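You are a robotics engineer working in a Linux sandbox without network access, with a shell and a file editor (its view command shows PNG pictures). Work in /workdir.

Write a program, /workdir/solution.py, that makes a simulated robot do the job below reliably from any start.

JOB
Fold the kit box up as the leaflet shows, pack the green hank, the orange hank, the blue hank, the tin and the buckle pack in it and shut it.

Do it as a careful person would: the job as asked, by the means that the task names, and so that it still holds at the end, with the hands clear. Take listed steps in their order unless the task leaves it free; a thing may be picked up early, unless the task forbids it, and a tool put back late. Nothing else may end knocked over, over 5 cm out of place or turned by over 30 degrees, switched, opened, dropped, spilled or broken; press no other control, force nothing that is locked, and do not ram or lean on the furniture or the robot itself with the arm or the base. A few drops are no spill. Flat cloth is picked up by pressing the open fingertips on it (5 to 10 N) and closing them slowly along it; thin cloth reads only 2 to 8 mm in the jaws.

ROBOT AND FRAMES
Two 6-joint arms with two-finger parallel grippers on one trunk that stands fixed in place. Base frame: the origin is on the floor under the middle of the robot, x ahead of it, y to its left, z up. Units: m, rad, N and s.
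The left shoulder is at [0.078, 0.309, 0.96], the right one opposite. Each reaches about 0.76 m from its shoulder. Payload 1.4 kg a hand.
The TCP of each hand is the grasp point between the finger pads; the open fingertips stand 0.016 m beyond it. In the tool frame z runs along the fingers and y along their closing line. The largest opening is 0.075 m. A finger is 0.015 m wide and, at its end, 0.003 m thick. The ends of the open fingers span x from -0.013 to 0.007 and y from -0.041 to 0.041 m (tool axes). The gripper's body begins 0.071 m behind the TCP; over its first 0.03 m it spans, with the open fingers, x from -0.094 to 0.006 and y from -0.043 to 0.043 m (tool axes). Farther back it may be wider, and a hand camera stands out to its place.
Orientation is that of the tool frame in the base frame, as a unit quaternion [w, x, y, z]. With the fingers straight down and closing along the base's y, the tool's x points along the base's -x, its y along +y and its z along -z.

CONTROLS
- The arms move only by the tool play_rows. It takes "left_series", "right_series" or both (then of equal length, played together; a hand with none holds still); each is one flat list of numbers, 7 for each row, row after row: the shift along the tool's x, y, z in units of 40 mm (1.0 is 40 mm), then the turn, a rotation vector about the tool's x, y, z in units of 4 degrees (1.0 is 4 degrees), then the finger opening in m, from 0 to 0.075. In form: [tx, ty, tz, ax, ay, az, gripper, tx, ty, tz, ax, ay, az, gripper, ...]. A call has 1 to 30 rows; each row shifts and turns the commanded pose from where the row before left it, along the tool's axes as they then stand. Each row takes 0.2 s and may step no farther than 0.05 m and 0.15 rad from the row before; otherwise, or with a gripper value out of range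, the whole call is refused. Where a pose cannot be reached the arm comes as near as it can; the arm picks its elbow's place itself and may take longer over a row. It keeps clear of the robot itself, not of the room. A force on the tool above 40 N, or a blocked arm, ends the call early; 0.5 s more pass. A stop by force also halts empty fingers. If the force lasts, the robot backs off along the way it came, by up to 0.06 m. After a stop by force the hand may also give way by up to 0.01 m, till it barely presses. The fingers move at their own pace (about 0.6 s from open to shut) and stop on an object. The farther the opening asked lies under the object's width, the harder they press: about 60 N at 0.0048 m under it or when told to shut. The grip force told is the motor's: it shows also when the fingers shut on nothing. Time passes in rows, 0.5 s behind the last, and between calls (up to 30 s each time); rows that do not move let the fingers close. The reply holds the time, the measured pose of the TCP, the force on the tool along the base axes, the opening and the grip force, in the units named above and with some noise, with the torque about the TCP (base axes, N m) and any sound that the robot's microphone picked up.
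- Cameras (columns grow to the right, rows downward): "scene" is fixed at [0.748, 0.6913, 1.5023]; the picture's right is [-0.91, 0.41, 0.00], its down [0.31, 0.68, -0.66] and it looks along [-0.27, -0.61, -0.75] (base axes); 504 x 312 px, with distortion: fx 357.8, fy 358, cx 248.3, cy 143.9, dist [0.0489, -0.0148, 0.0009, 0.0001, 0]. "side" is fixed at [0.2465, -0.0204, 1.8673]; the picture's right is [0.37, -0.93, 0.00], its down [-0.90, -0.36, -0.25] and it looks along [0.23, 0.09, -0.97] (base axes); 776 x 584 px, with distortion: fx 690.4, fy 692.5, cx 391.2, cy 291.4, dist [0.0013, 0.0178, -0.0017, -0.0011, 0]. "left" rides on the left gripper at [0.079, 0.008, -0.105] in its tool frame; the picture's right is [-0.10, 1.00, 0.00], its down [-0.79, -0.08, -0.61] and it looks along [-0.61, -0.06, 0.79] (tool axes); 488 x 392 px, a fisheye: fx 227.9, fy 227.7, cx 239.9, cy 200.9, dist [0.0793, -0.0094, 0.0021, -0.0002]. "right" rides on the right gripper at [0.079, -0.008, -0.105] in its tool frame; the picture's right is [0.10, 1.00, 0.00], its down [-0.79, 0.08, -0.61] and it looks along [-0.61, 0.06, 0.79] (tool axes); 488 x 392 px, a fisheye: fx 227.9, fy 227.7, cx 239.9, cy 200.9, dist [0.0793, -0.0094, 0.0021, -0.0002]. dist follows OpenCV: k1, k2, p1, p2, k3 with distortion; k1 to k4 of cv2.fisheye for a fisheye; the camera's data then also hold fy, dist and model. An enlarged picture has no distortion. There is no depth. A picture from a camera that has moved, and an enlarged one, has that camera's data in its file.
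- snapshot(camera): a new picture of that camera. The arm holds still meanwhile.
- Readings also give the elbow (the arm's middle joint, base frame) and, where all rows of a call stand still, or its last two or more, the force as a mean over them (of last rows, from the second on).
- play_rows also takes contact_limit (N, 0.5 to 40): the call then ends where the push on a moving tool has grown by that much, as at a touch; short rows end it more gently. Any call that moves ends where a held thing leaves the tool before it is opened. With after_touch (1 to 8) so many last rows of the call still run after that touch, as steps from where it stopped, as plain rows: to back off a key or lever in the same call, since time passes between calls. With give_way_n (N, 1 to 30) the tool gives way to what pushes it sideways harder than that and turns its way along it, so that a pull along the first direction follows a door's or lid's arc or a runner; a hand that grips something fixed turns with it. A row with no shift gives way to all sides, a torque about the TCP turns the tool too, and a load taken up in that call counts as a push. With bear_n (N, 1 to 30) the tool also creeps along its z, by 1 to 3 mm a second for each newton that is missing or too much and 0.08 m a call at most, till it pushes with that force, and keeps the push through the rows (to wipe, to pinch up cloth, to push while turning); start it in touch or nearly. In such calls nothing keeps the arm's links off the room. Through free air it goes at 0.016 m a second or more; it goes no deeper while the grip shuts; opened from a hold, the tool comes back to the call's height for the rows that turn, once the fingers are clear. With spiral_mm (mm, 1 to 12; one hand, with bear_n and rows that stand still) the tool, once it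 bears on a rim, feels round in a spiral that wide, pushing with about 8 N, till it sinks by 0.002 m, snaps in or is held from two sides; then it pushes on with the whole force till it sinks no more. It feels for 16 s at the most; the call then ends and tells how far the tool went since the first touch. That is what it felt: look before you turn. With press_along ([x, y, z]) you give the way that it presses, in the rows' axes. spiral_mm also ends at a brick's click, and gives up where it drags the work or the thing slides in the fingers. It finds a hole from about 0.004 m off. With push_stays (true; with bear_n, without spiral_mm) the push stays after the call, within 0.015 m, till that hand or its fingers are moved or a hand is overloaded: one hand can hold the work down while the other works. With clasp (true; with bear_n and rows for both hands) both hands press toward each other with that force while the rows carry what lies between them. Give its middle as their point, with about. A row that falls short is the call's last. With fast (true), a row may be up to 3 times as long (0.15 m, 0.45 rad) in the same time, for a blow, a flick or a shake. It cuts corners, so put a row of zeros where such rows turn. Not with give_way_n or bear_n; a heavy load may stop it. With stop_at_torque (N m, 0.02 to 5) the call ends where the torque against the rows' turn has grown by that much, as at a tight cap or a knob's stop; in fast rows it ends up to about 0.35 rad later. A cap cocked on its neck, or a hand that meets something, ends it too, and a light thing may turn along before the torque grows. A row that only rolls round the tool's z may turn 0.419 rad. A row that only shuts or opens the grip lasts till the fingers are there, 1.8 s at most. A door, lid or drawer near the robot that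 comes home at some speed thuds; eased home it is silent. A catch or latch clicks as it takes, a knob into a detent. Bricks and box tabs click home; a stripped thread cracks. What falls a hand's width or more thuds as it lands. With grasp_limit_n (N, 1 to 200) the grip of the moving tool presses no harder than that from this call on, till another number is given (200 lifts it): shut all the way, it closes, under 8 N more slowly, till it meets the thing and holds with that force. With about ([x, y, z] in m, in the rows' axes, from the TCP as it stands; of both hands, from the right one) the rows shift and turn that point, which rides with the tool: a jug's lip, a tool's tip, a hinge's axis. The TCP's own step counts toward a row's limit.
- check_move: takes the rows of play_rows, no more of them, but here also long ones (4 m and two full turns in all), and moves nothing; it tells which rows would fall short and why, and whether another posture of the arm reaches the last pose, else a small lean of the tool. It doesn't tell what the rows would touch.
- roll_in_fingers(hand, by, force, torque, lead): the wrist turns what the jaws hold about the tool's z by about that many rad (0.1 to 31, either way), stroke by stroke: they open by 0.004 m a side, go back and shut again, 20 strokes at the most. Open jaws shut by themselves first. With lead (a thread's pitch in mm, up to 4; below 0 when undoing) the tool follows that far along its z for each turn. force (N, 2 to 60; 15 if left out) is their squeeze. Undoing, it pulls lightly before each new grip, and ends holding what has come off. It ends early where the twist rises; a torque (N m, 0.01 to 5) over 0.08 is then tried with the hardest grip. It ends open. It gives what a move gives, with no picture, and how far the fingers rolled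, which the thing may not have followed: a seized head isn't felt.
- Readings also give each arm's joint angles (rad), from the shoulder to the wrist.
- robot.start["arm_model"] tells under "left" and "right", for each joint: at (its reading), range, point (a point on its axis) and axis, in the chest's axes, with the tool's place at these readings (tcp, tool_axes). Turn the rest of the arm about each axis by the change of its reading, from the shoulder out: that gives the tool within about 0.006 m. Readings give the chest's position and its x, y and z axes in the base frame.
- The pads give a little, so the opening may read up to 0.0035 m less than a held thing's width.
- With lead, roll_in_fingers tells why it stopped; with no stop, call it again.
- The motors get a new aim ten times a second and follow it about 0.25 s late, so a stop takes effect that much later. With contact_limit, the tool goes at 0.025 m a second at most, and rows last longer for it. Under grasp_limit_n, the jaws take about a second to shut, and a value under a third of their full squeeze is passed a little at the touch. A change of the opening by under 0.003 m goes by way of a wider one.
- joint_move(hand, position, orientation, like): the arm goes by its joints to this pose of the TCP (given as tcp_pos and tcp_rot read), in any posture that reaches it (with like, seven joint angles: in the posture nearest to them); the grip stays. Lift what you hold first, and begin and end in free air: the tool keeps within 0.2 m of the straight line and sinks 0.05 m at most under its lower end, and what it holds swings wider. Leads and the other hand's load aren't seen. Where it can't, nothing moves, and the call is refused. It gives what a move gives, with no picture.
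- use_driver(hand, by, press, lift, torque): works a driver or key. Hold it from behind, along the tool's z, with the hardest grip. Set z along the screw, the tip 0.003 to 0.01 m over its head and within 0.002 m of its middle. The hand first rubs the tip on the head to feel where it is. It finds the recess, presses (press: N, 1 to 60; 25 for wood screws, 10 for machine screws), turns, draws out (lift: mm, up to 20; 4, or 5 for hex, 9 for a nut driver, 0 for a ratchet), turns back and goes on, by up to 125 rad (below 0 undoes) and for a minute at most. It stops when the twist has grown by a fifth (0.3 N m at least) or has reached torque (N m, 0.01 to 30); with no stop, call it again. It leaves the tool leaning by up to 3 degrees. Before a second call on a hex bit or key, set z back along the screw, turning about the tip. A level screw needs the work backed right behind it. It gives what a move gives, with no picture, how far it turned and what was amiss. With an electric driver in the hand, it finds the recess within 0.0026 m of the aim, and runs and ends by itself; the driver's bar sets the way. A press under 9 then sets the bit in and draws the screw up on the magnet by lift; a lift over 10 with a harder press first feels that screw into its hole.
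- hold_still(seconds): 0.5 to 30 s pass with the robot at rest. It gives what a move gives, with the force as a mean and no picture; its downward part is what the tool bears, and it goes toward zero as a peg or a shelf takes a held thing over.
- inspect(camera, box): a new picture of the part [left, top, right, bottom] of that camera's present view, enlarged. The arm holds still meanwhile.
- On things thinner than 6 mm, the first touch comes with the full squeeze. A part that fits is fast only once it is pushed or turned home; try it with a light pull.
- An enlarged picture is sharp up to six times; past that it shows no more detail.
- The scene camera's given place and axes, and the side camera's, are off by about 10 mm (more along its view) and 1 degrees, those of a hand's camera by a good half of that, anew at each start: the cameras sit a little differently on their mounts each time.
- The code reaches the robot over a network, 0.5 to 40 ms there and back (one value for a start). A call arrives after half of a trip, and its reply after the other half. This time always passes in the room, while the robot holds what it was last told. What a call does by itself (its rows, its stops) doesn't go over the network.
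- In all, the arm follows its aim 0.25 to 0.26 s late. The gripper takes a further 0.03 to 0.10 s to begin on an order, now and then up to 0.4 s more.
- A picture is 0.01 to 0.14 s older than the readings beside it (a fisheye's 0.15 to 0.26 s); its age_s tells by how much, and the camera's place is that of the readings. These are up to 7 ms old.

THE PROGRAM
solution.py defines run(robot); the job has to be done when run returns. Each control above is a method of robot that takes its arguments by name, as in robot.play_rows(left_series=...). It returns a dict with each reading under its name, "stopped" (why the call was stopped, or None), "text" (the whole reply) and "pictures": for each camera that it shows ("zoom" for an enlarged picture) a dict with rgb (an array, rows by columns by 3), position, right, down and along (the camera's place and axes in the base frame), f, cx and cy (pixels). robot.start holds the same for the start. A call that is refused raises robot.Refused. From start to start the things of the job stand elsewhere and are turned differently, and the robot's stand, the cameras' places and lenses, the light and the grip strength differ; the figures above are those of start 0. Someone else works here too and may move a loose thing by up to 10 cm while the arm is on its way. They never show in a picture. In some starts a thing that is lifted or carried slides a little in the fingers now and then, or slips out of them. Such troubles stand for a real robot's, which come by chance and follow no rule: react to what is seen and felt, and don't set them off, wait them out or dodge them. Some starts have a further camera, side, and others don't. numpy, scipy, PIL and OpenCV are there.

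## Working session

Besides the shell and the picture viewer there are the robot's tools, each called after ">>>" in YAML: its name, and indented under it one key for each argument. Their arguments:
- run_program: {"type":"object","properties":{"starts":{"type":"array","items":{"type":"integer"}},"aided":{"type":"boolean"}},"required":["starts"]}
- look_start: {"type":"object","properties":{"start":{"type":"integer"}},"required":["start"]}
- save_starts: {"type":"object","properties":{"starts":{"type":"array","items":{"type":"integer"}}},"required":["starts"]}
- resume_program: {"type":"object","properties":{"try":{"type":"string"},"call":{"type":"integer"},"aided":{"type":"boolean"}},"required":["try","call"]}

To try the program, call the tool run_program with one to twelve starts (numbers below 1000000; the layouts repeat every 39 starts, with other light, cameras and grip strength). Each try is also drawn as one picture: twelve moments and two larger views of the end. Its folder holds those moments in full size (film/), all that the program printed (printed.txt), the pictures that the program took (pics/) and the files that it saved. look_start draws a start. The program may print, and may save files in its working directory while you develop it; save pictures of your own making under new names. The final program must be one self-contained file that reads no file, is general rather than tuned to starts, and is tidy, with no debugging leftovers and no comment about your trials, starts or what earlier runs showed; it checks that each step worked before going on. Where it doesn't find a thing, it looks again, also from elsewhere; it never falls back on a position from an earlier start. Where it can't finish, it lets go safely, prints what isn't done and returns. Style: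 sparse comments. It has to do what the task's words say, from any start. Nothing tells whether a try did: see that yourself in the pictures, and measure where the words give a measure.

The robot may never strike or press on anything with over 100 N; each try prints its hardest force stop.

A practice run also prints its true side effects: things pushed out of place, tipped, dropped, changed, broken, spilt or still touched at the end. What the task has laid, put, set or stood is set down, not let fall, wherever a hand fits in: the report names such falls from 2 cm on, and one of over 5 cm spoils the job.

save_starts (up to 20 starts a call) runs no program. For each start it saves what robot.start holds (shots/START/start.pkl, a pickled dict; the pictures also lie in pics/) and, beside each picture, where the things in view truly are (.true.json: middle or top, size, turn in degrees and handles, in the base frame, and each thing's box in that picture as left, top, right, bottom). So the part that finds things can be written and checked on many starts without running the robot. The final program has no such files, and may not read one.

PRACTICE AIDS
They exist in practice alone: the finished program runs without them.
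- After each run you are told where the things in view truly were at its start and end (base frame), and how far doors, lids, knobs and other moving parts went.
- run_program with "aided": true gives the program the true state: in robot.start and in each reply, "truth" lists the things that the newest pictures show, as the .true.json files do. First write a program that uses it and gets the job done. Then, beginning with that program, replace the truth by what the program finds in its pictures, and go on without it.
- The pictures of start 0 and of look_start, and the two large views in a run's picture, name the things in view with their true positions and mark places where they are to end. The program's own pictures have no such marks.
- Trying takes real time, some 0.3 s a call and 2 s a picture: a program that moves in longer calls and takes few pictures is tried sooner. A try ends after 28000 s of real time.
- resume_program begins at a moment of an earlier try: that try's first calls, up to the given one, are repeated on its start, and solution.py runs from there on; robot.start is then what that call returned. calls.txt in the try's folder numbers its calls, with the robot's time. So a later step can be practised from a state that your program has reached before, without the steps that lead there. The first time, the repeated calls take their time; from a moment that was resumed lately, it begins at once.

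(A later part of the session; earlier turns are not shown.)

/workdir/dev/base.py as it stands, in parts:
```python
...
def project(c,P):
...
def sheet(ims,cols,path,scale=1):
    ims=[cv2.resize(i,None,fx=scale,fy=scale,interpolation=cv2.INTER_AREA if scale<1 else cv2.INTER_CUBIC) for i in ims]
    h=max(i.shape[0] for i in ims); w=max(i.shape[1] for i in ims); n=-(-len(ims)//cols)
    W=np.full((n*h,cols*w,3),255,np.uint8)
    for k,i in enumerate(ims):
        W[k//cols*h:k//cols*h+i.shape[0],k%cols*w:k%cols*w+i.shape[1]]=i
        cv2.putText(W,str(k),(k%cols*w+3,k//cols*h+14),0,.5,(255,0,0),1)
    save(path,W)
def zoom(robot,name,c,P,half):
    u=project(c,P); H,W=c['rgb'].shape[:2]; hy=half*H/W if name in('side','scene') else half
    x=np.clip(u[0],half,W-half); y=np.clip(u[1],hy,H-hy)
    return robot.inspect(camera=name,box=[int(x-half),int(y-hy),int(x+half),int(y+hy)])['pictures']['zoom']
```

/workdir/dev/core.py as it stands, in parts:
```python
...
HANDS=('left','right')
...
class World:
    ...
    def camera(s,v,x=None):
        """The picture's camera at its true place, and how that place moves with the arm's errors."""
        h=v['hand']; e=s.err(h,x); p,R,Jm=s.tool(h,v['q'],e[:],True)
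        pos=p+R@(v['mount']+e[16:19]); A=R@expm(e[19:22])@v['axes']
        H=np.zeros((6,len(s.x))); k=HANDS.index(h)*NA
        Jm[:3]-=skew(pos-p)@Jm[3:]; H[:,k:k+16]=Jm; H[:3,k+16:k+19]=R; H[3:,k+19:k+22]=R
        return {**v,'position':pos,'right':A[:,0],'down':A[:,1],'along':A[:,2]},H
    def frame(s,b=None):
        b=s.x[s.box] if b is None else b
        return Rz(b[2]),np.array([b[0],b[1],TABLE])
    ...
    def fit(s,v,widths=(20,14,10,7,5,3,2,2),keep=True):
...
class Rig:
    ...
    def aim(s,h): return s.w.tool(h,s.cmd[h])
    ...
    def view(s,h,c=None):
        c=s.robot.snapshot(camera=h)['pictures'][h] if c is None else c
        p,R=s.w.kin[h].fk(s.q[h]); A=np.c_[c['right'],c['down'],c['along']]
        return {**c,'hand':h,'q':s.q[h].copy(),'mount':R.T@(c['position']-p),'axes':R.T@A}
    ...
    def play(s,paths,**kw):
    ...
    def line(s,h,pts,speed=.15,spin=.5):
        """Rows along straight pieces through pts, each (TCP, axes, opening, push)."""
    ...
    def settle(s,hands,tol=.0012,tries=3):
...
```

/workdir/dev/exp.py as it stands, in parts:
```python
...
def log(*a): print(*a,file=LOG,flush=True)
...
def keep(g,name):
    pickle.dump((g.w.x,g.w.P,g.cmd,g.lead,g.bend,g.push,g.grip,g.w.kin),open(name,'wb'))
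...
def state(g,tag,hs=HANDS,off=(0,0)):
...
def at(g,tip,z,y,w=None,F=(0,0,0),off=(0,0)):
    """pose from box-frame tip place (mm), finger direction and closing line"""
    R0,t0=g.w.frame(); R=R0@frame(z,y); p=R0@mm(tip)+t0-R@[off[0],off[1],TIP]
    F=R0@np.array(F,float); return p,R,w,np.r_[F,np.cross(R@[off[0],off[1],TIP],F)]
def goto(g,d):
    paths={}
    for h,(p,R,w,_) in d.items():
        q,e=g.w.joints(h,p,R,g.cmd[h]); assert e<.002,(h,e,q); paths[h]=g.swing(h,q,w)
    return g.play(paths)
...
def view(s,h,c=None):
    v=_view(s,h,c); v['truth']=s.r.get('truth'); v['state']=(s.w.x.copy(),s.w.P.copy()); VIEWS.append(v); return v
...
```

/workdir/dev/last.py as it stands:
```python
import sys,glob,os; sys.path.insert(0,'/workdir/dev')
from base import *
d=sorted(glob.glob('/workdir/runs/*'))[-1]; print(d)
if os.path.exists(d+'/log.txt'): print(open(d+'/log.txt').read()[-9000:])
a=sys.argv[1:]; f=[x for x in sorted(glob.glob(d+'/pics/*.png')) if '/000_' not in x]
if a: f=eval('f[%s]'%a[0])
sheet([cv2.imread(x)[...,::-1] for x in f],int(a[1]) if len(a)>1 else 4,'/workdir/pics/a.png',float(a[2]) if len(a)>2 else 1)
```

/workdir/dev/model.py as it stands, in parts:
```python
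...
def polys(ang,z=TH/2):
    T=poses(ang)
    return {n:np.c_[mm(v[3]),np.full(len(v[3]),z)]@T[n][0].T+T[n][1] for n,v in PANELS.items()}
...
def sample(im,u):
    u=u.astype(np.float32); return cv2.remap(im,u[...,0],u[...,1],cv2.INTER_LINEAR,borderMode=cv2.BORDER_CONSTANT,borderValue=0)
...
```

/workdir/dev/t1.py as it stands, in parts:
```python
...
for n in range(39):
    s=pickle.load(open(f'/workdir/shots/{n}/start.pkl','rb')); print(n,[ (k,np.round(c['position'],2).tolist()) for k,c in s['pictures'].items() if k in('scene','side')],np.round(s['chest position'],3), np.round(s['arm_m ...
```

>>> resume_program:
  try: "017_start0"
  call: 28
  aided: true

```text
start 0: the program crashed; ended at 72 s after 17 calls; force stops 0; side effects: kit left side is still touched; picture: runs/018_start0/film.png
truly, at the start (base frame, m): kit box middle [0.477, -0.028, 0.741], turned 5.0 degrees; green hank middle [0.458, -0.31, 0.75], turned 135.0 degrees; kit box inside top [0.477, -0.026, 0.743], turned 5.0 degrees; orange hank middle [0.44, -0.417, 0.75], turned 129.0 degrees; blue hank middle [0.595, 0.379, 0.75], turned 136.0 degrees; tin middle [0.575, -0.369, 0.749], turned -84.0 degrees; buckle pack middle [0.365, 0.397, 0.749], turned -157.0 degrees; cord end fuser plug middle [0.38, 0.553, 0.83], turned 180.0 degrees; charging pad plug middle [0.1, 0.553, 0.83], turned 180.0 degrees; kit box left front ear middle [0.359, -0.146, 0.741], turned to -0.0 degrees (shut 90.0, open 0.0); cord end fuser cord middle [0.379, 0.641, 0.76]; kit box lid flap middle [0.451, 0.281, 0.741], turned to 0.0 degrees (shut 90.0, open 0.0); kit box left side middle [0.349, -0.039, 0.741], turned to 0.0 degrees (shut 90.0, open 0.0); kit box left lid wing middle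 [0.342, 0.176, 0.741], turned to 0.0 degrees (shut 90.0, open 0.0); kit box wall top middle [0.489, -0.166, 0.741], turned to -0.0 degrees (shut 90.0, open 0.0); kit box front wall middle [0.486, -0.136, 0.741], turned to -0.0 degrees (shut 90.0, open 0.0)
truly, at the end (base frame, m): kit box middle [0.467, -0.01, 0.742], turned 12.0 degrees; green hank middle [0.458, -0.31, 0.75], turned 135.0 degrees; kit box inside top [0.467, -0.009, 0.743], turned 12.0 degrees; orange hank middle [0.44, -0.417, 0.75], turned 129.0 degrees; blue hank middle [0.595, 0.379, 0.75], turned 136.0 degrees; tin middle [0.575, -0.369, 0.749], turned -84.0 degrees; buckle pack middle [0.365, 0.397, 0.749], turned -157.0 degrees; kit box left side middle [0.356, -0.034, 0.765], turned to 62.1 degrees (shut 90.0, open 0.0); kit box left front ear middle [0.378, -0.139, 0.765], turned to -0.0 degrees (shut 90.0, open 0.0); kit box front wall middle [0.489, -0.116, 0.742], turned to 0.1 degrees (shut 90.0, open 0.0); kit box left back ear middle [0.334, 0.072, 0.765], turned to 0.3 degrees (shut 90.0, open 0.0); kit box wall top middle [0.496, -0.145, 0.742], turned to -0.0 degrees (shut 90.0, open 0.0); kit box right lid wing middle [0.538, 0.224, 0.742], turned to 0.5 degrees (shut 90.0, open 0.0); kit box lid middle [0.424, 0.196, 0.742], turned to 0.0 degrees (shut 90.0, open 0.0); kit box inner wall middle [0.502, -0.174, 0.742], turned to 0.0 degrees (shut 90.0, open 0.0); kit box lid flap middle [0.403, 0.293, 0.742], turned to 0.0 degrees (shut 90.0, open 0.0)
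truly, parts that move: kit box left front ear turns from 90 (shut) to 0 (open) degrees: -0 at the start, -0 to -0 on the way, -0 at the end; kit box lid flap turns from 90 (shut) to 0 (open) degrees: 0 at the start, 0 to 0 on the way, 0 at the end; kit box left side turns from 90 (shut) to 0 (open) degrees: 0 at the start, 0 to 108.6 on the way, 62.1 at the end; kit box left lid wing turns from 90 (shut) to 0 (open) degrees: 0 at the start, 0 to 0 on the way, 0 at the end; kit box wall top turns from 90 (shut) to 0 (open) degrees: -0 at the start, -0 to -0 on the way, -0 at the end; kit box front wall turns from 90 (shut) to 0 (open) degrees: -0 at the start, -0 to 0.4 on the way, 0.1 at the end; kit box lid turns from 90 (shut) to 0 (open) degrees: 0 at the start, -0.1 to 0.1 on the way, 0 at the end; kit box inner wall turns from 90 (shut) to 0 (open) degrees: -0 at the start, -0 to -0 on the way, 0 at the end
Traceback (most recent call last):
  File "solution.py", line 18, in run
    g.play({h:g.line(h,[G(x,.001,r=35) for x in np.linspace(t,top,6)],.06)}); state(g,'top%d'%top,[h])
              ~~~~~~^^^^^^^^^^^^^^^^^^^^^^^^^^^^^^^^^^^^^^^^^^^^^^^^^^^^^^
  File "/workdir/dev/core.py", line 192, in line
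    if e>.003: raise ValueError(f'out of reach {h} {p+(a-p)*t} {e:.4f} {q}')
               ^^^^^^^^^^^^^^^^^^^^^^^^^^^^^^^^^^^^^^^^^^^^^^^^^^^^^^^^^^^^^
ValueError: out of reach right [ 0.4041 -0.0613  0.7885] 0.0327 [ 0.6269  1.2483  0.6868  1.5159  1.3935 -1.2559]
```

```bash
cd /workdir && tail -3 runs/017_start0/calls.txt; python3 dev/last.py ':' 4 .7
```

```text
26 28.5 s play_rows
27 29.4 s play_rows
28 29.4 s snapshot
/workdir/runs/018_start0
rel R tip -131.5 -53.0 32.2 | aim-tip 0.2 3.0 1.9 | F 0.7 1.0 2.2 | w 75.4 g 0.1  {'left side': 22.6} [([0.423, -0.034], 6.0)]
wait R tip -131.7 -53.1 31.7 | aim-tip 0.4 3.1 2.4 | F 0.7 -0.1 2.3 | w 75.4 g 0.0  {'left side': 22.6} [([0.423, -0.034], 6.0)]
a0 true 22.6 est 22.8 (71, 66) [ 0.4347 -0.0247  0.1243]
grip R tip -124.4 -39.3 25.4 | aim-tip -9.4 -0.7 -10.4 | F -0.6 -1.1 4.7 | w 2.0 g 60.1  {'left side': 45.1} [([0.427, -0.031], 6.0)]
top90 R tip -98.5 -41.3 37.9 | aim-tip -3.0 1.3 -1.4 | F -6.5 -4.0 1.9 | w 2.0 g 60.4  {'left side': 87.6} [([0.429, -0.029], 6.0)]
open R tip -114.1 -40.1 34.6 | aim-tip 0.7 0.1 -0.3 | F 4.5 2.4 -2.2 | w 60.3 g 0.1  {'left side': 41.4} [([0.443, -0.025], 8.0)]
a90 true 41.4 est 41.9 (89, 85) [ 0.4509 -0.0175  0.154 ]
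grip R tip -124.6 -40.8 27.7 | aim-tip -3.1 0.8 -3.0 | F 1.7 -0.3 1.1 | w 2.0 g 60.4  {'left side': 48.6} [([0.443, -0.024], 8.0)]
top110 R tip -87.1 -38.8 36.7 | aim-tip -2.4 -1.2 -2.4 | F -8.3 -2.9 0.6 | w 2.0 g 59.5  {'left side': 108.6} [([0.445, -0.02], 8.0)]
open R tip -99.9 -38.6 36.5 | aim-tip -1.6 -1.4 -0.0 | F 7.2 4.0 -1.9 | w 59.8 g 0.1  {'left side': 52.4} [([0.46, -0.016], 10.0)]
a110 true 52.4 est 52.1 (55, 75) [ 0.4658 -0.0111  0.1955]
grip R tip -120.9 -40.9 30.3 | aim-tip -2.0 0.8 -1.0 | F 0.5 0.1 1.8 | w 2.1 g 59.8  {'left side': 51.6} [([0.46, -0.016], 10.0)]
top110 R tip -87.7 -39.7 38.1 | aim-tip -1.9 -0.3 -3.7 | F -7.2 -3.5 1.5 | w 2.1 g 60.1  {'left side': 108.6} [([0.459, -0.013], 11.0)]
open R tip -101.9 -40.0 34.3 | aim-tip 0.4 -0.0 2.2 | F 6.4 2.6 -1.2 | w 60.4 g 0.2  {'left side': 62.3} [([0.467, -0.01], 12.0)]
a110 true 62.3 est 61.6 (88, 66) [ 0.4756 -0.0039  0.2248]
grip R tip -117.2 -40.2 31.8 | aim-tip -0.5 0.2 0.7 | F 2.1 1.5 0.2 | w 2.1 g 60.3  {'left side': 62.1} [([0.467, -0.01], 12.0)]
```

```bash
cd /workdir
python3 - <<'E'
p='/workdir/dev/exp.py'; s=open(p).read()
s+='''
_note=Rig.note
def note(s,r):
    _note(s,r); return r
class Spy:
    """saves the rig's state before each call, keyed by the robot's time"""
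    def __init__(s,g): s.g=g; s.robot=g.robot; s.start=g.robot.start; s.Refused=g.robot.Refused; os.makedirs('st',exist_ok=True)
    def __getattr__(s,n):
        f=getattr(s.robot,n)
        def call(**k):
            r=f(**k)
            if 't' in r: keep(s.g,'st/%.1f.pkl'%r['t'])
            return r
        return call
def resume(robot,run):
    import glob
    f=min(glob.glob(f'/workdir/runs/{run}*/st/*.pkl'),key=lambda x:abs(float(os.path.basename(x)[:-4])-robot.start['t'])); log('from',f,robot.start['t'])
    g=restore(robot,f); return g
_restore=restore
def restore(robot,name):
    g=_restore(robot,name); g.robot=Spy(g); return g
def true(g,name):
    a=[t['now'] for t in g.r['truth'] if t['name']=='kit box '+name]; return a[0] if a else None
'''
open(p,'w').write(s)
E
cat > solution.py <<'E'
import sys; sys.path.insert(0,'/workdir/dev')
from exp import *
def run(robot):
    g=restore(robot,'/workdir/runs/017_start0/end.pkl'); h='right'; w=g.w; robot=g.robot
    yr=[-1,0,0]; off=(0,.0375)
    def T(t): return [np.sin(rad(t)),0,-np.cos(rad(t))]
    def W(a,r,d=1.5): c,s=np.cos(rad(a)),np.sin(rad(a)); return [-101.5-r*c-d*s,-50,1.5+r*s-d*c]
    def back(): g.play({h:g.line(h,[at(g,W(a,48),T(5),yr,OPEN,off=off) for a in np.arange(top,100,-10)]+[at(g,P,T(15),yr,OPEN,off=off) for P in(W(90,44,5),W(60,44,5),W(40,44,5))],.1)})
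    g.play({h:g.line(h,[at(g,W(a,42),T(t),yr,OPEN,(3,0,0),off) for a,t in((60,30),(75,15),(90,5))],.04)}); state(g,'90',[h],off)
    top=90
    for k in range(3): g.note(robot.hold_still(seconds=10)); state(g,'hold',[h],off)
    back(); state(g,'rel',[h],off)
    for k in range(2): g.note(robot.hold_still(seconds=10)); state(g,'free',[h],off)
    p,R=g.aim('left'); g.play({'left':g.line('left',[at(g,[10,50,30],[0.1,-.6,-1],[0,1,0],0),at(g,[70,60,30],[0.1,-.6,-1],[0,1,0],0),at(g,[70,60,5],[0.1,-.6,-1],[0,1,0],0),at(g,[70,60,5],[0.1,-.6,-1],[0,1,0],0,(0,0,-22))],.1)})
    for top,hold in((130,0),(150,0),(175,0),(175,5)):
        g.play({h:g.line(h,[at(g,W(a,42),T(15),yr,OPEN,(3*np.sin(rad(a)),0,3*np.cos(rad(a))),off) for a in np.arange(60,top+1,5)],.08)}); state(g,'top%d'%top,[h],off)
        if hold: g.note(robot.hold_still(seconds=hold)); state(g,'held',[h],off)
        g.view(h); back(); state(g,'rel',[h],off)
    g.view(h)
E
```

```text
(no output)
```

>>> resume_program:
  try: "017_start0"
  call: 28
  aided: true

```text
start 0: the program ran to its end; ended at 126 s after 22 calls; force stops 0; side effects: kit is still touched; picture: runs/019_start0/film.png
truly, at the start (base frame, m): kit box middle [0.477, -0.028, 0.741], turned 5.0 degrees; green hank middle [0.458, -0.31, 0.75], turned 135.0 degrees; kit box inside top [0.477, -0.026, 0.743], turned 5.0 degrees; orange hank middle [0.44, -0.417, 0.75], turned 129.0 degrees; blue hank middle [0.595, 0.379, 0.75], turned 136.0 degrees; tin middle [0.575, -0.369, 0.749], turned -84.0 degrees; buckle pack middle [0.365, 0.397, 0.749], turned -157.0 degrees; cord end fuser plug middle [0.38, 0.553, 0.83], turned 180.0 degrees; charging pad plug middle [0.1, 0.553, 0.83], turned 180.0 degrees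; kit box left front ear middle [0.359, -0.146, 0.741], turned to -0.0 degrees (shut 90.0, open 0.0); cord end fuser cord middle [0.379, 0.641, 0.76]; kit box lid flap middle [0.451, 0.281, 0.741], turned to 0.0 degrees (shut 90.0, open 0.0); kit box left side middle [0.349, -0.039, 0.741], turned to 0.0 degrees (shut 90.0, open 0.0); kit box left lid wing middle [0.342, 0.176, 0.741], turned to 0.0 degrees (shut 90.0, open 0.0); kit box wall top middle [0.489, -0.166, 0.741], turned to -0.0 degrees (shut 90.0, open 0.0); kit box front wall middle [0.486, -0.136, 0.741], turned to -0.0 degrees (shut 90.0, open 0.0)
truly, at the end (base frame, m): kit box middle [0.413, -0.033, 0.741], turned 9.0 degrees; green hank middle [0.458, -0.31, 0.75], turned 135.0 degrees; kit box inside top [0.413, -0.032, 0.743], turned 9.0 degrees; orange hank middle [0.44, -0.417, 0.75], turned 129.0 degrees; blue hank middle [0.595, 0.379, 0.75], turned 136.0 degrees; tin middle [0.575, -0.369, 0.749], turned -84.0 degrees; buckle pack middle [0.365, 0.397, 0.749], turned -157.0 degrees; kit box left side middle [0.315, -0.048, 0.768], turned to 94.0 degrees (shut 90.0, open 0.0); kit box right back ear middle [0.523, 0.093, 0.742], turned to 0.3 degrees (shut 90.0, open 0.0); kit box left front ear middle [0.312, -0.151, 0.769], turned to -40.0 degrees (shut 90.0, open 0.0); kit box right side middle [0.54, -0.014, 0.742], turned to 0.3 degrees (shut 90.0, open 0.0); kit box back wall middle [0.397, 0.074, 0.742], turned to 0.2 degrees (shut 90.0, open 0.0); kit box front wall middle [0.43, -0.14, 0.742], turned to -0.0 degrees (shut 90.0, open 0.0); kit box left back ear middle [0.281, 0.048, 0.769], turned to -39.9 degrees (shut 90.0, open 0.0); kit box wall top middle [0.434, -0.17,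 0.742], turned to -0.0 degrees (shut 90.0, open 0.0); kit box right lid wing middle [0.496, 0.197, 0.742], turned to 0.0 degrees (shut 90.0, open 0.0)
truly, parts that move: kit box left front ear turns from 90 (shut) to 0 (open) degrees: -0 at the start, -73.3 to -0 on the way, -40 at the end; kit box lid flap turns from 90 (shut) to 0 (open) degrees: 0 at the start, 0 to 0 on the way, 0 at the end; kit box left side turns from 90 (shut) to 0 (open) degrees: 0 at the start, 0 to 159.4 on the way, 94 at the end; kit box left lid wing turns from 90 (shut) to 0 (open) degrees: 0 at the start, 0 to 0 on the way, 0 at the end; kit box wall top turns from 90 (shut) to 0 (open) degrees: -0 at the start, -0 to -0 on the way, -0 at the end; kit box front wall turns from 90 (shut) to 0 (open) degrees: -0 at the start, -0 to 0.2 on the way, -0 at the end; kit box right back ear turns from 90 (shut) to 0 (open) degrees: 0.2 at the start, 0.2 to 0.3 on the way, 0.3 at the end; kit box back wall turns from 90 (shut) to 0 (open) degrees: 0.2 at the start, 0.1 to 0.2 on the way, 0.2 at the end
```

```bash
cd /workdir && python3 dev/last.py ':' 3 .8
```

```text
/workdir/runs/019_start0
90 R tip -105.2 -53.4 41.2 | aim-tip 2.2 3.4 2.3 | F -10.2 -4.5 0.3 | w 75.4 g 0.1  {'left side': 82.7} [([0.424, -0.034], 6.0)]
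hold R tip -104.0 -53.4 41.6 | aim-tip 1.0 3.4 1.9 | F -6.4 -2.0 0.1 | w 75.4 g 0.2  {'left side': 83.8} [([0.424, -0.034], 6.0)]
hold R tip -103.2 -53.4 41.7 | aim-tip 0.2 3.4 1.8 | F -5.1 -2.2 0.2 | w 75.4 g 0.4  {'left side': 84.7} [([0.424, -0.034], 6.0)]
hold R tip -102.6 -53.5 41.7 | aim-tip -0.4 3.5 1.8 | F -6.0 -2.4 0.7 | w 75.4 g 0.0  {'left side': 85.4} [([0.424, -0.034], 6.0)]
rel R tip -138.6 -48.7 27.5 | aim-tip 0.2 -1.3 -1.6 | F 3.2 2.1 0.1 | w 75.4 g 0.0  {'left side': 49.1} [([0.424, -0.034], 6.0)]
free R tip -139.9 -49.4 26.8 | aim-tip 1.5 -0.6 -0.8 | F 1.1 0.5 1.1 | w 75.4 g 0.0  {'left side': 49.1} [([0.424, -0.034], 6.0)]
free R tip -140.4 -49.6 26.5 | aim-tip 2.0 -0.4 -0.5 | F 1.1 0.2 1.2 | w 75.4 g 0.1  {'left side': 49.1} [([0.424, -0.034], 6.0)]
top130 R tip -83.7 -51.0 32.1 | aim-tip 8.1 0.9 2.5 | F -6.2 -2.4 2.1 | w 75.4 g 0.1  {'left side': 129.8} [([0.413, -0.033], 9.0)]
rel R tip -136.3 -49.0 27.8 | aim-tip -2.1 -1.0 -1.9 | F 2.6 -0.1 1.9 | w 75.4 g 0.1  {'left side': 65.3} [([0.413, -0.033], 9.0)]
top150 R tip -75.8 -46.0 30.5 | aim-tip 9.9 -4.0 -6.7 | F -7.9 -1.5 8.0 | w 75.4 g 0.6  {'left side': 139.4, 'left front ear': -8.8} [([0.413, -0.033], 9.0)]
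rel R tip -138.6 -48.7 25.9 | aim-tip 0.2 -1.3 0.0 | F -1.9 -3.1 2.1 | w 75.4 g 0.1  {'left side': 74.5, 'left front ear': -1.3, 'left back ear': -1.3} [([0.413, -0.033], 9.0)]
top175 R tip -68.4 -44.7 27.2 | aim-tip 8.6 -5.3 -20.5 | F -5.9 -0.2 16.1 | w 75.4 g 0.0  {'left side': 148.0, 'left front ear': -30.3} [([0.413, -0.033], 9.0)]
rel R tip -136.2 -46.5 29.3 | aim-tip -2.3 -3.5 -3.4 | F 0.9 -0.9 1.9 | w 75.4 g 0.0  {'left side': 82.8, 'left front ear': -15.9, 'left back ear': -15.8} [([0.413, -0.033], 9.0)]
top175 R tip -65.0 -43.8 24.4 | aim-tip 5.2 -6.2 -17.8 | F -4.0 1.2 14.7 | w 75.4 g 0.1  {'left side': 153.3, 'left front ear': -50.3, 'left back ear': -50.2} [([0.413, -0.033], 9.0)]
held R tip -63.1 -43.5 20.3 | aim-tip 3.3 -6.5 -13.6 | F -4.0 0.6 12.5 | w 75.4 g 0.1  {'left side': 159.4, 'left front ear': -73.3, 'left back ear': -73.2} [([0.413, -0.033], 9.0)]
rel R tip -138.0 -48.5 26.7 | aim-tip -0.5 -1.5 -0.8 | F 3.9 2.3 -1.2 | w 75.4 g 0.1  {'left side': 94.0, 'left front ear': -40.0, 'left back ear': -39.9} [([0.413, -0.033], 9.0)]
```

View /workdir/pics/a.png

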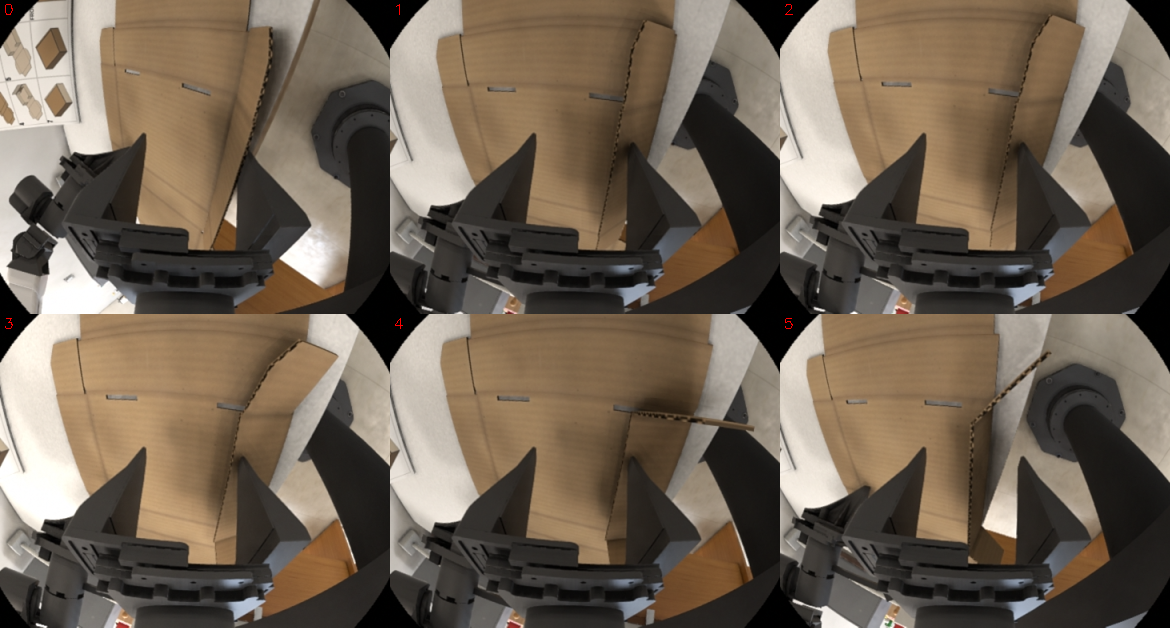

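```bash
cd /workdir
cat > solution.py <<'E'
import sys; sys.path.insert(0,'/workdir/dev')
from exp import *
def run(robot):
    g=restore(robot,'/workdir/runs/010_start0/cal.pkl'); h='right'; robot=g.robot; w=g.w
    def P(t,z=3,wd=.072,N=0,ww=None):
        return at(g,[-88,-30,z],[-np.sin(rad(t)),0,-np.cos(rad(t))],[-1,0,0],wd,(0,0,-N),(0,-(ww or wd)/2))
    goto(g,{h:P(-2,30),'left':at(g,[-140,100,25],[0,-.9,-1],[1,0,0],OPEN)}); g.settle(HANDS); w.fit(g.view(h)); c=g.view('left'); c=w.camera(c)[0]
    R0,t0=w.frame()
    def pic(): zoom(robot,'left',c,R0@mm([-135,-30,8])+t0,38)
    g.play({h:g.line(h,[P(-2,4),P(-2,3,N=25)],.04)}); state(g,'press',[h],(0,-.036)); pic()
    g.play({h:g.line(h,[P(-2,3,0,25,.067)])*8},grasp_limit_n=18); state(g,'close',[h],(0,-.0335)); pic()
    for t in (1,3,5,7,9,11,14,17,20):
        g.play({h:g.line(h,[P(t,3,0,27,.067)],spin=.25)}); state(g,'t%d'%t,[h],(0,-.0335)); pic()
        if g.r[h+'_width']<.05: break
    g.play({h:g.line(h,[P(t,3,0.075,0,.075),P(t,50,0.075,0,.075)])}); state(g,'off',[h]); pic()
E
```

```text
(no output)
```

>>> resume_program:
  try: "010_start0"
  call: 9
  aided: true

```text
start 0: the program ran to its end; ended at 21 s after 14 calls; force stops 0; side effects: none; picture: runs/020_start0/film.png
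truly, at the start (base frame, m): kit box middle [0.477, -0.028, 0.741], turned 5.0 degrees; green hank middle [0.458, -0.31, 0.75], turned 135.0 degrees; kit box inside top [0.477, -0.026, 0.743], turned 5.0 degrees; orange hank middle [0.44, -0.417, 0.75], turned 129.0 degrees; blue hank middle [0.595, 0.379, 0.75], turned 136.0 degrees; tin middle [0.575, -0.369, 0.749], turned -84.0 degrees; buckle pack middle [0.365, 0.397, 0.749], turned -157.0 degrees; cord end fuser plug middle [0.38, 0.553, 0.83], turned 180.0 degrees; charging pad plug middle [0.1, 0.553, 0.83], turned 180.0 degrees; kit box left front ear middle [0.359, -0.146, 0.741], turned to -0.0 degrees (shut 90.0, open 0.0); cord end fuser cord middle [0.379, 0.641, 0.76]; kit box lid flap middle [0.451, 0.281, 0.741], turned to 0.0 degrees (shut 90.0, open 0.0); kit box left side middle [0.349, -0.039, 0.741], turned to 0.0 degrees (shut 90.0, open 0.0); kit box left lid wing middle [0.342, 0.176, 0.741], turned to 0.0 degrees (shut 90.0, open 0.0); kit box wall top middle [0.489, -0.166, 0.741], turned to -0.0 degrees (shut 90.0, open 0.0); kit box front wall middle [0.486, -0.136, 0.741], turned to -0.0 degrees (shut 90.0, open 0.0)
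truly, at the end (base frame, m): kit box middle [0.492, -0.024, 0.741], turned 7.0 degrees; green hank middle [0.458, -0.31, 0.75], turned 135.0 degrees; kit box inside top [0.492, -0.022, 0.743], turned 7.0 degrees; orange hank middle [0.44, -0.417, 0.75], turned 129.0 degrees; blue hank middle [0.595, 0.379, 0.75], turned 136.0 degrees; tin middle [0.575, -0.369, 0.749], turned -84.0 degrees; buckle pack middle [0.365, 0.397, 0.749], turned -157.0 degrees; kit box left back ear middle [0.352, 0.067, 0.742], turned to 0.0 degrees (shut 90.0, open 0.0); kit box left lid wing middle [0.349, 0.175, 0.742], turned to 0.0 degrees (shut 90.0, open 0.0); kit box left side middle [0.365, -0.039, 0.742], turned to 0.1 degrees (shut 90.0, open 0.0); kit box left front ear middle [0.378, -0.146, 0.742], turned to 0.1 degrees (shut 90.0, open 0.0); kit box back wall middle [0.479, 0.084, 0.742], turned to 0.0 degrees (shut 90.0, open 0.0); kit box lid middle [0.466, 0.186, 0.742], turned to -0.0 degrees (shut 90.0, open 0.0); kit box front wall middle [0.505, -0.131, 0.742], turned to 0.0 degrees (shut 90.0, open 0.0); kit box wall top middle [0.509, -0.161, 0.742], turned to -0.0 degrees (shut 90.0, open 0.0); kit box inner wall middle [0.513, -0.19, 0.742], turned to -0.0 degrees (shut 90.0, open 0.0)
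truly, parts that move: kit box left front ear turns from 90 (shut) to 0 (open) degrees: -0 at the start, -0 to 0.1 on the way, 0.1 at the end; kit box lid flap turns from 90 (shut) to 0 (open) degrees: 0 at the start, 0 to 0 on the way, 0 at the end; kit box left side turns from 90 (shut) to 0 (open) degrees: 0 at the start, 0 to 0.4 on the way, 0.1 at the end; kit box left lid wing turns from 90 (shut) to 0 (open) degrees: 0 at the start, 0 to 0 on the way, 0 at the end; kit box wall top turns from 90 (shut) to 0 (open) degrees: -0 at the start, -0 to -0 on the way, -0 at the end; kit box front wall turns from 90 (shut) to 0 (open) degrees: -0 at the start, -0 to 0.1 on the way, 0 at the end; kit box lid turns from 90 (shut) to 0 (open) degrees: 0 at the start, 0 to 0 on the way, -0 at the end; kit box inner wall turns from 90 (shut) to 0 (open) degrees: -0 at the start, -0 to -0 on the way, -0 at the end
```

```bash
cd /workdir && python3 dev/last.py '2:' 4 .8
```

```text
/workdir/runs/020_start0
press R tip -90.6 -30.6 3.7 | aim-tip 2.6 0.6 -0.7 | F 1.5 1.0 4.8 | w 72.2 g 0.0  right hand out of reach, approached as far as the arm can: row 6 (row 6: the arm would meet the other arm; short by 0.012 m and 0.035 rad) {} [([0.477, -0.028], 5.0)]
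close R tip -91.2 -32.4 4.1 | aim-tip 3.1 2.4 -1.1 | F -5.7 -2.7 3.0 | w 48.9 g 1.1  {} [([0.48, -0.027], 5.0)]
t1 R tip -87.8 -28.9 3.4 | aim-tip -0.2 -1.1 -0.4 | F -4.8 -3.9 5.3 | w 25.1 g 0.1  {} [([0.481, -0.027], 6.0)]
off R tip -98.5 -14.6 108.1 | aim-tip -27.0 -15.4 -57.4 | F -3.7 -3.0 -3.5 | w 74.5 g 0.1  {} [([0.492, -0.024], 7.0)]
```

View /workdir/pics/a.png

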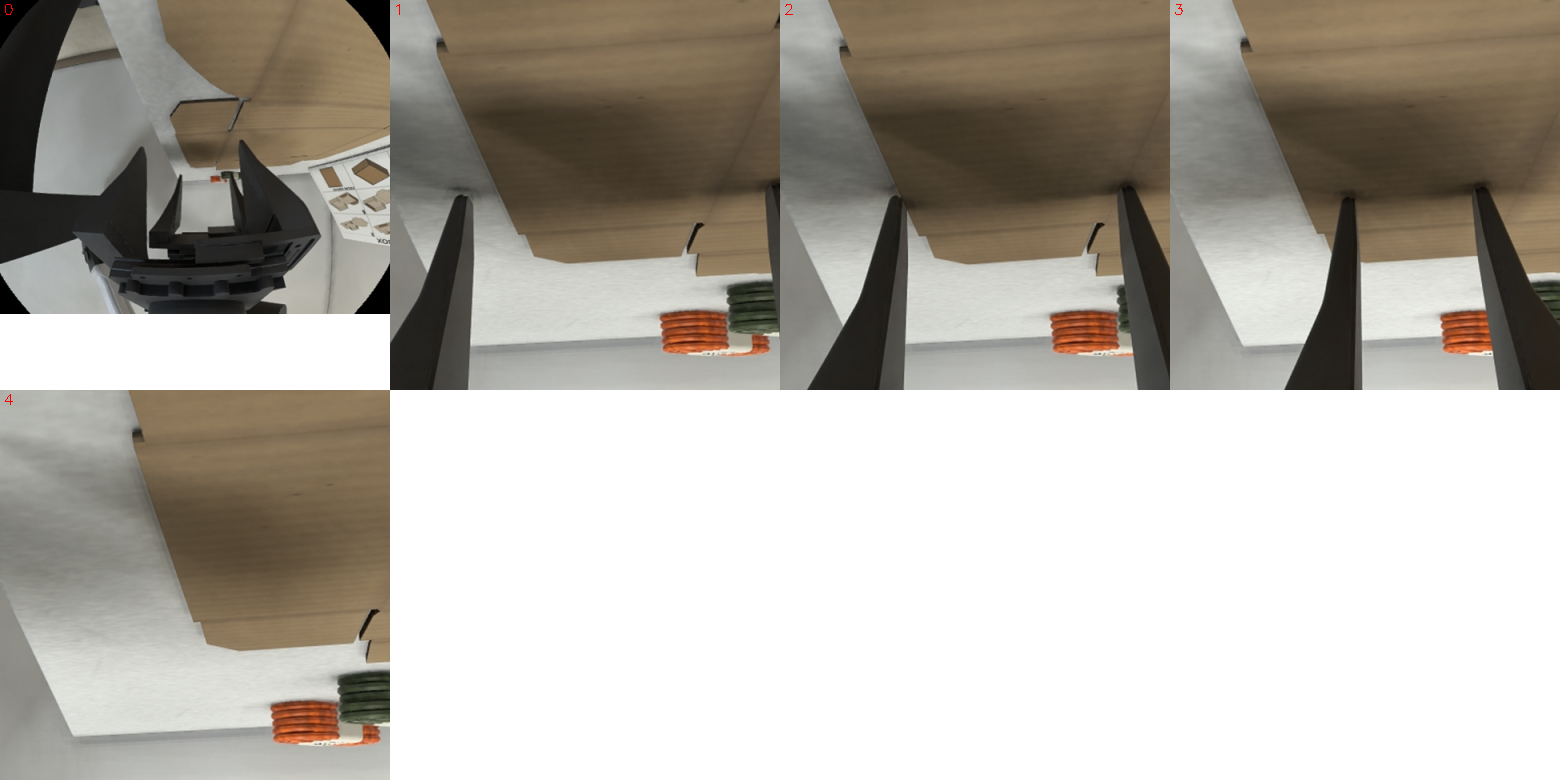

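```bash
cd /workdir && sed -i 's/\[-140,100,25\]/[-128,175,25]/' solution.py
```

```text
(no output)
```

>>> resume_program:
  try: "010_start0"
  call: 9
  aided: true

```text
start 0: the program ran to its end; ended at 29 s after 30 calls; force stops 0; side effects: none; picture: runs/021_start0/film.png
truly, at the start (base frame, m): kit box middle [0.477, -0.028, 0.741], turned 5.0 degrees; green hank middle [0.458, -0.31, 0.75], turned 135.0 degrees; kit box inside top [0.477, -0.026, 0.743], turned 5.0 degrees; orange hank middle [0.44, -0.417, 0.75], turned 129.0 degrees; blue hank middle [0.595, 0.379, 0.75], turned 136.0 degrees; tin middle [0.575, -0.369, 0.749], turned -84.0 degrees; buckle pack middle [0.365, 0.397, 0.749], turned -157.0 degrees; cord end fuser plug middle [0.38, 0.553, 0.83], turned 180.0 degrees; charging pad plug middle [0.1, 0.553, 0.83], turned 180.0 degrees; kit box left front ear middle [0.359, -0.146, 0.741], turned to -0.0 degrees (shut 90.0, open 0.0); cord end fuser cord middle [0.379, 0.641, 0.76]; kit box lid flap middle [0.451, 0.281, 0.741], turned to 0.0 degrees (shut 90.0, open 0.0); kit box left side middle [0.349, -0.039, 0.741], turned to 0.0 degrees (shut 90.0, open 0.0); kit box left lid wing middle [0.342, 0.176, 0.741], turned to 0.0 degrees (shut 90.0, open 0.0); kit box wall top middle [0.489, -0.166, 0.741], turned to -0.0 degrees (shut 90.0, open 0.0); kit box front wall middle [0.486, -0.136, 0.741], turned to -0.0 degrees (shut 90.0, open 0.0)
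truly, at the end (base frame, m): kit box middle [0.477, -0.028, 0.741], turned 5.0 degrees; green hank middle [0.458, -0.31, 0.75], turned 135.0 degrees; kit box inside top [0.477, -0.026, 0.743], turned 5.0 degrees; orange hank middle [0.44, -0.417, 0.75], turned 129.0 degrees; blue hank middle [0.595, 0.379, 0.75], turned 136.0 degrees; tin middle [0.575, -0.369, 0.749], turned -84.0 degrees; buckle pack middle [0.365, 0.397, 0.749], turned -157.0 degrees; kit box left lid wing middle [0.341, 0.176, 0.742], turned to 0.0 degrees (shut 90.0, open 0.0); kit box left side middle [0.349, -0.039, 0.744], turned to 6.2 degrees (shut 90.0, open 0.0); kit box left back ear middle [0.34, 0.068, 0.744], turned to 0.0 degrees (shut 90.0, open 0.0); kit box left front ear middle [0.359, -0.146, 0.744], turned to 0.0 degrees (shut 90.0, open 0.0); kit box lid middle [0.459, 0.182, 0.742], turned to -0.1 degrees (shut 90.0, open 0.0); kit box back wall middle [0.468, 0.08, 0.742], turned to 0.1 degrees (shut 90.0, open 0.0); kit box front wall middle [0.486, -0.136, 0.742], turned to 0.0 degrees (shut 90.0, open 0.0); kit box wall top middle [0.489, -0.166, 0.742], turned to -0.0 degrees (shut 90.0, open 0.0); kit box lid flap middle [0.45, 0.281, 0.742], turned to -0.0 degrees (shut 90.0, open 0.0)
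truly, parts that move: kit box left front ear turns from 90 (shut) to 0 (open) degrees: -0 at the start, -0 to -0 on the way, 0 at the end; kit box lid flap turns from 90 (shut) to 0 (open) degrees: 0 at the start, 0 to 0 on the way, -0 at the end; kit box left side turns from 90 (shut) to 0 (open) degrees: 0 at the start, 0 to 25.8 on the way, 6.2 at the end; kit box left lid wing turns from 90 (shut) to 0 (open) degrees: 0 at the start, 0 to 0 on the way, 0 at the end; kit box wall top turns from 90 (shut) to 0 (open) degrees: -0 at the start, -0 to -0 on the way, -0 at the end; kit box front wall turns from 90 (shut) to 0 (open) degrees: -0 at the start, -0 to -0 on the way, 0 at the end; kit box lid turns from 90 (shut) to 0 (open) degrees: 0 at the start, -0.1 to 0 on the way, -0.1 at the end; kit box inner wall turns from 90 (shut) to 0 (open) degrees: -0 at the start, -0 to -0 on the way, -0 at the end
```

```bash
cd /workdir && python3 dev/last.py '3:' 4 .8
```

```text
/workdir/runs/021_start0
press R tip -94.7 -33.3 0.7 | aim-tip 6.7 3.3 2.3 | F -0.3 -0.6 27.0 | w 72.2 g 0.0  {} [([0.477, -0.028], 5.0)]
close R tip -90.6 -33.8 2.1 | aim-tip 2.6 3.8 0.9 | F -2.3 -0.7 25.9 | w 63.1 g 15.2  {} [([0.477, -0.028], 5.0)]
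t1 R tip -90.7 -33.7 0.9 | aim-tip 2.7 3.7 2.1 | F -4.0 -1.3 27.0 | w 63.0 g 14.9  {'left side': 3.1} [([0.477, -0.028], 5.0)]
t3 R tip -90.0 -33.3 1.5 | aim-tip 2.0 3.3 1.5 | F -5.5 -0.7 26.5 | w 62.8 g 13.7  {'left side': 5.2} [([0.477, -0.028], 5.0)]
t5 R tip -89.5 -33.0 2.2 | aim-tip 1.5 3.0 0.8 | F -5.2 -0.3 27.6 | w 62.9 g 13.3  {'left side': 8.1} [([0.477, -0.028], 5.0)]
t7 R tip -89.4 -32.7 1.7 | aim-tip 1.4 2.7 1.3 | F -5.0 -1.2 28.6 | w 62.6 g 12.6  {'left side': 10.7} [([0.477, -0.028], 5.0)]
t9 R tip -88.9 -32.4 2.2 | aim-tip 0.9 2.4 0.8 | F -5.4 -1.0 27.0 | w 62.7 g 11.5  {'left side': 12.8} [([0.477, -0.028], 5.0)]
t11 R tip -88.9 -32.0 2.2 | aim-tip 0.9 2.0 0.8 | F -4.8 -1.2 28.0 | w 62.2 g 10.9  {'left side': 15.4} [([0.477, -0.028], 5.0)]
t14 R tip -88.3 -31.8 2.5 | aim-tip 0.3 1.8 0.5 | F -6.0 -2.1 28.4 | w 62.3 g 15.1  {'left side': 18.8} [([0.477, -0.028], 5.0)]
t17 R tip -87.7 -31.6 2.5 | aim-tip -0.3 1.6 0.5 | F -5.0 -1.2 27.5 | w 61.4 g 13.3  {'left side': 22.5} [([0.477, -0.028], 5.0)]
t20 R tip -87.1 -31.4 2.2 | aim-tip -0.9 1.4 0.8 | F -2.8 0.7 28.4 | w 61.4 g 11.1  {'left side': 25.8} [([0.477, -0.028], 5.0)]
off R tip -122.9 -30.9 64.2 | aim-tip -0.4 0.9 -1.4 | F -0.7 -0.4 -3.2 | w 75.2 g 0.0  {'left side': 6.2} [([0.477, -0.028], 5.0)]
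```

View /workdir/pics/a.png

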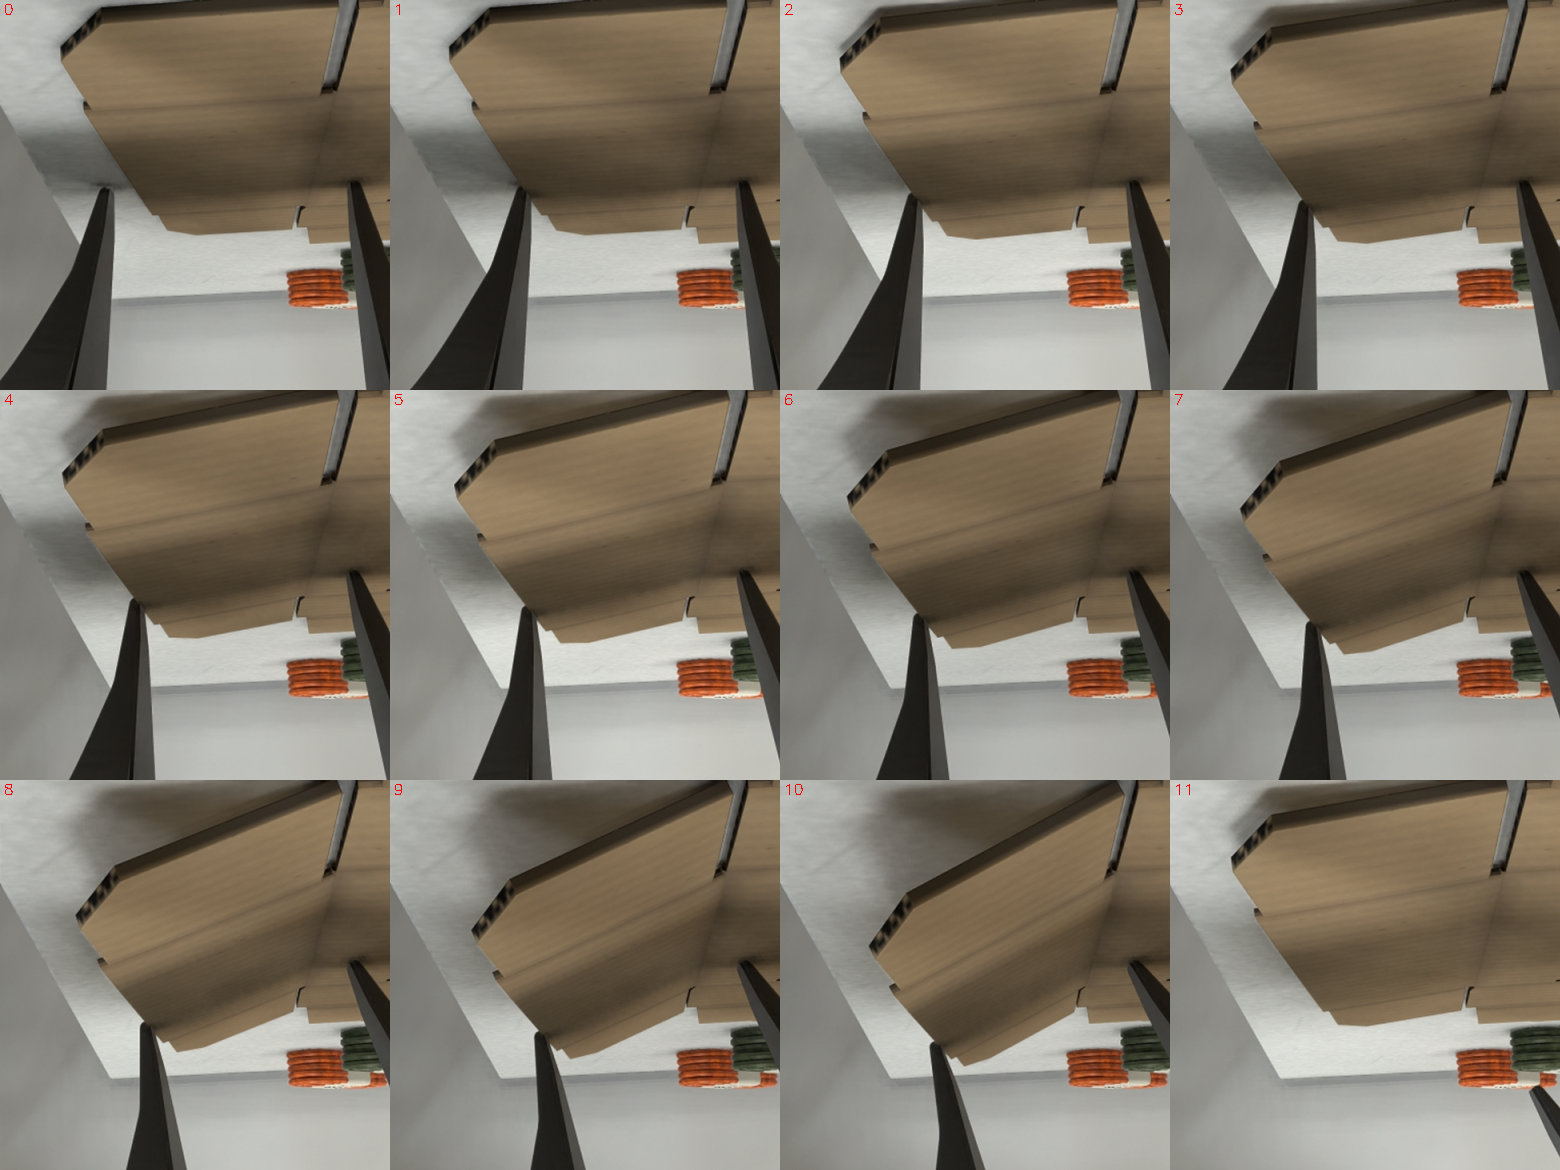

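```bash
cd /workdir
cat > dev/t2.py <<'E'
from core import *
ims=[]
for n in range(39):
    s=pickle.load(open(f'/workdir/shots/{n}/start.pkl','rb'))
    tr=[t for f in ('side','scene','left','right') for t in json.load(open(f'/workdir/shots/{n}/pics/000_{f}.true.json'))['things']]
    b=[t for t in tr if t['name']=='kit box'][0]
    xs=np.arange(.85,.05,-.003); ys=np.arange(.62,-.6,-.003); X=np.stack(np.broadcast_arrays(xs[:,None],ys[None],.74),-1)
    c=s['pictures']['side']; im=sample(c['rgb'],project(c,X))
    P=polys({}); R=Rz(rad(b['yaw']))
    for p in P.values():
        q=p@R.T+b['centre']; cv2.polylines(im,[np.int32(np.c_[(.62-q[:,1])/.003,(.85-q[:,0])/.003])],True,(0,255,0),1)
    for x in(.15,.3,.45,.6,.75): cv2.line(im,(0,int((.85-x)/.003)),(8,int((.85-x)/.003)),(255,0,0),2)
    cv2.putText(im,str(n),(40,15),0,.6,(255,0,0),2); ims.append(im)
sheet(ims[:20],4,'/workdir/pics/a.png'); sheet(ims[20:],4,'/workdir/pics/b.png')
E
cd dev && python3 t2.py
```

```text
(no output)
```

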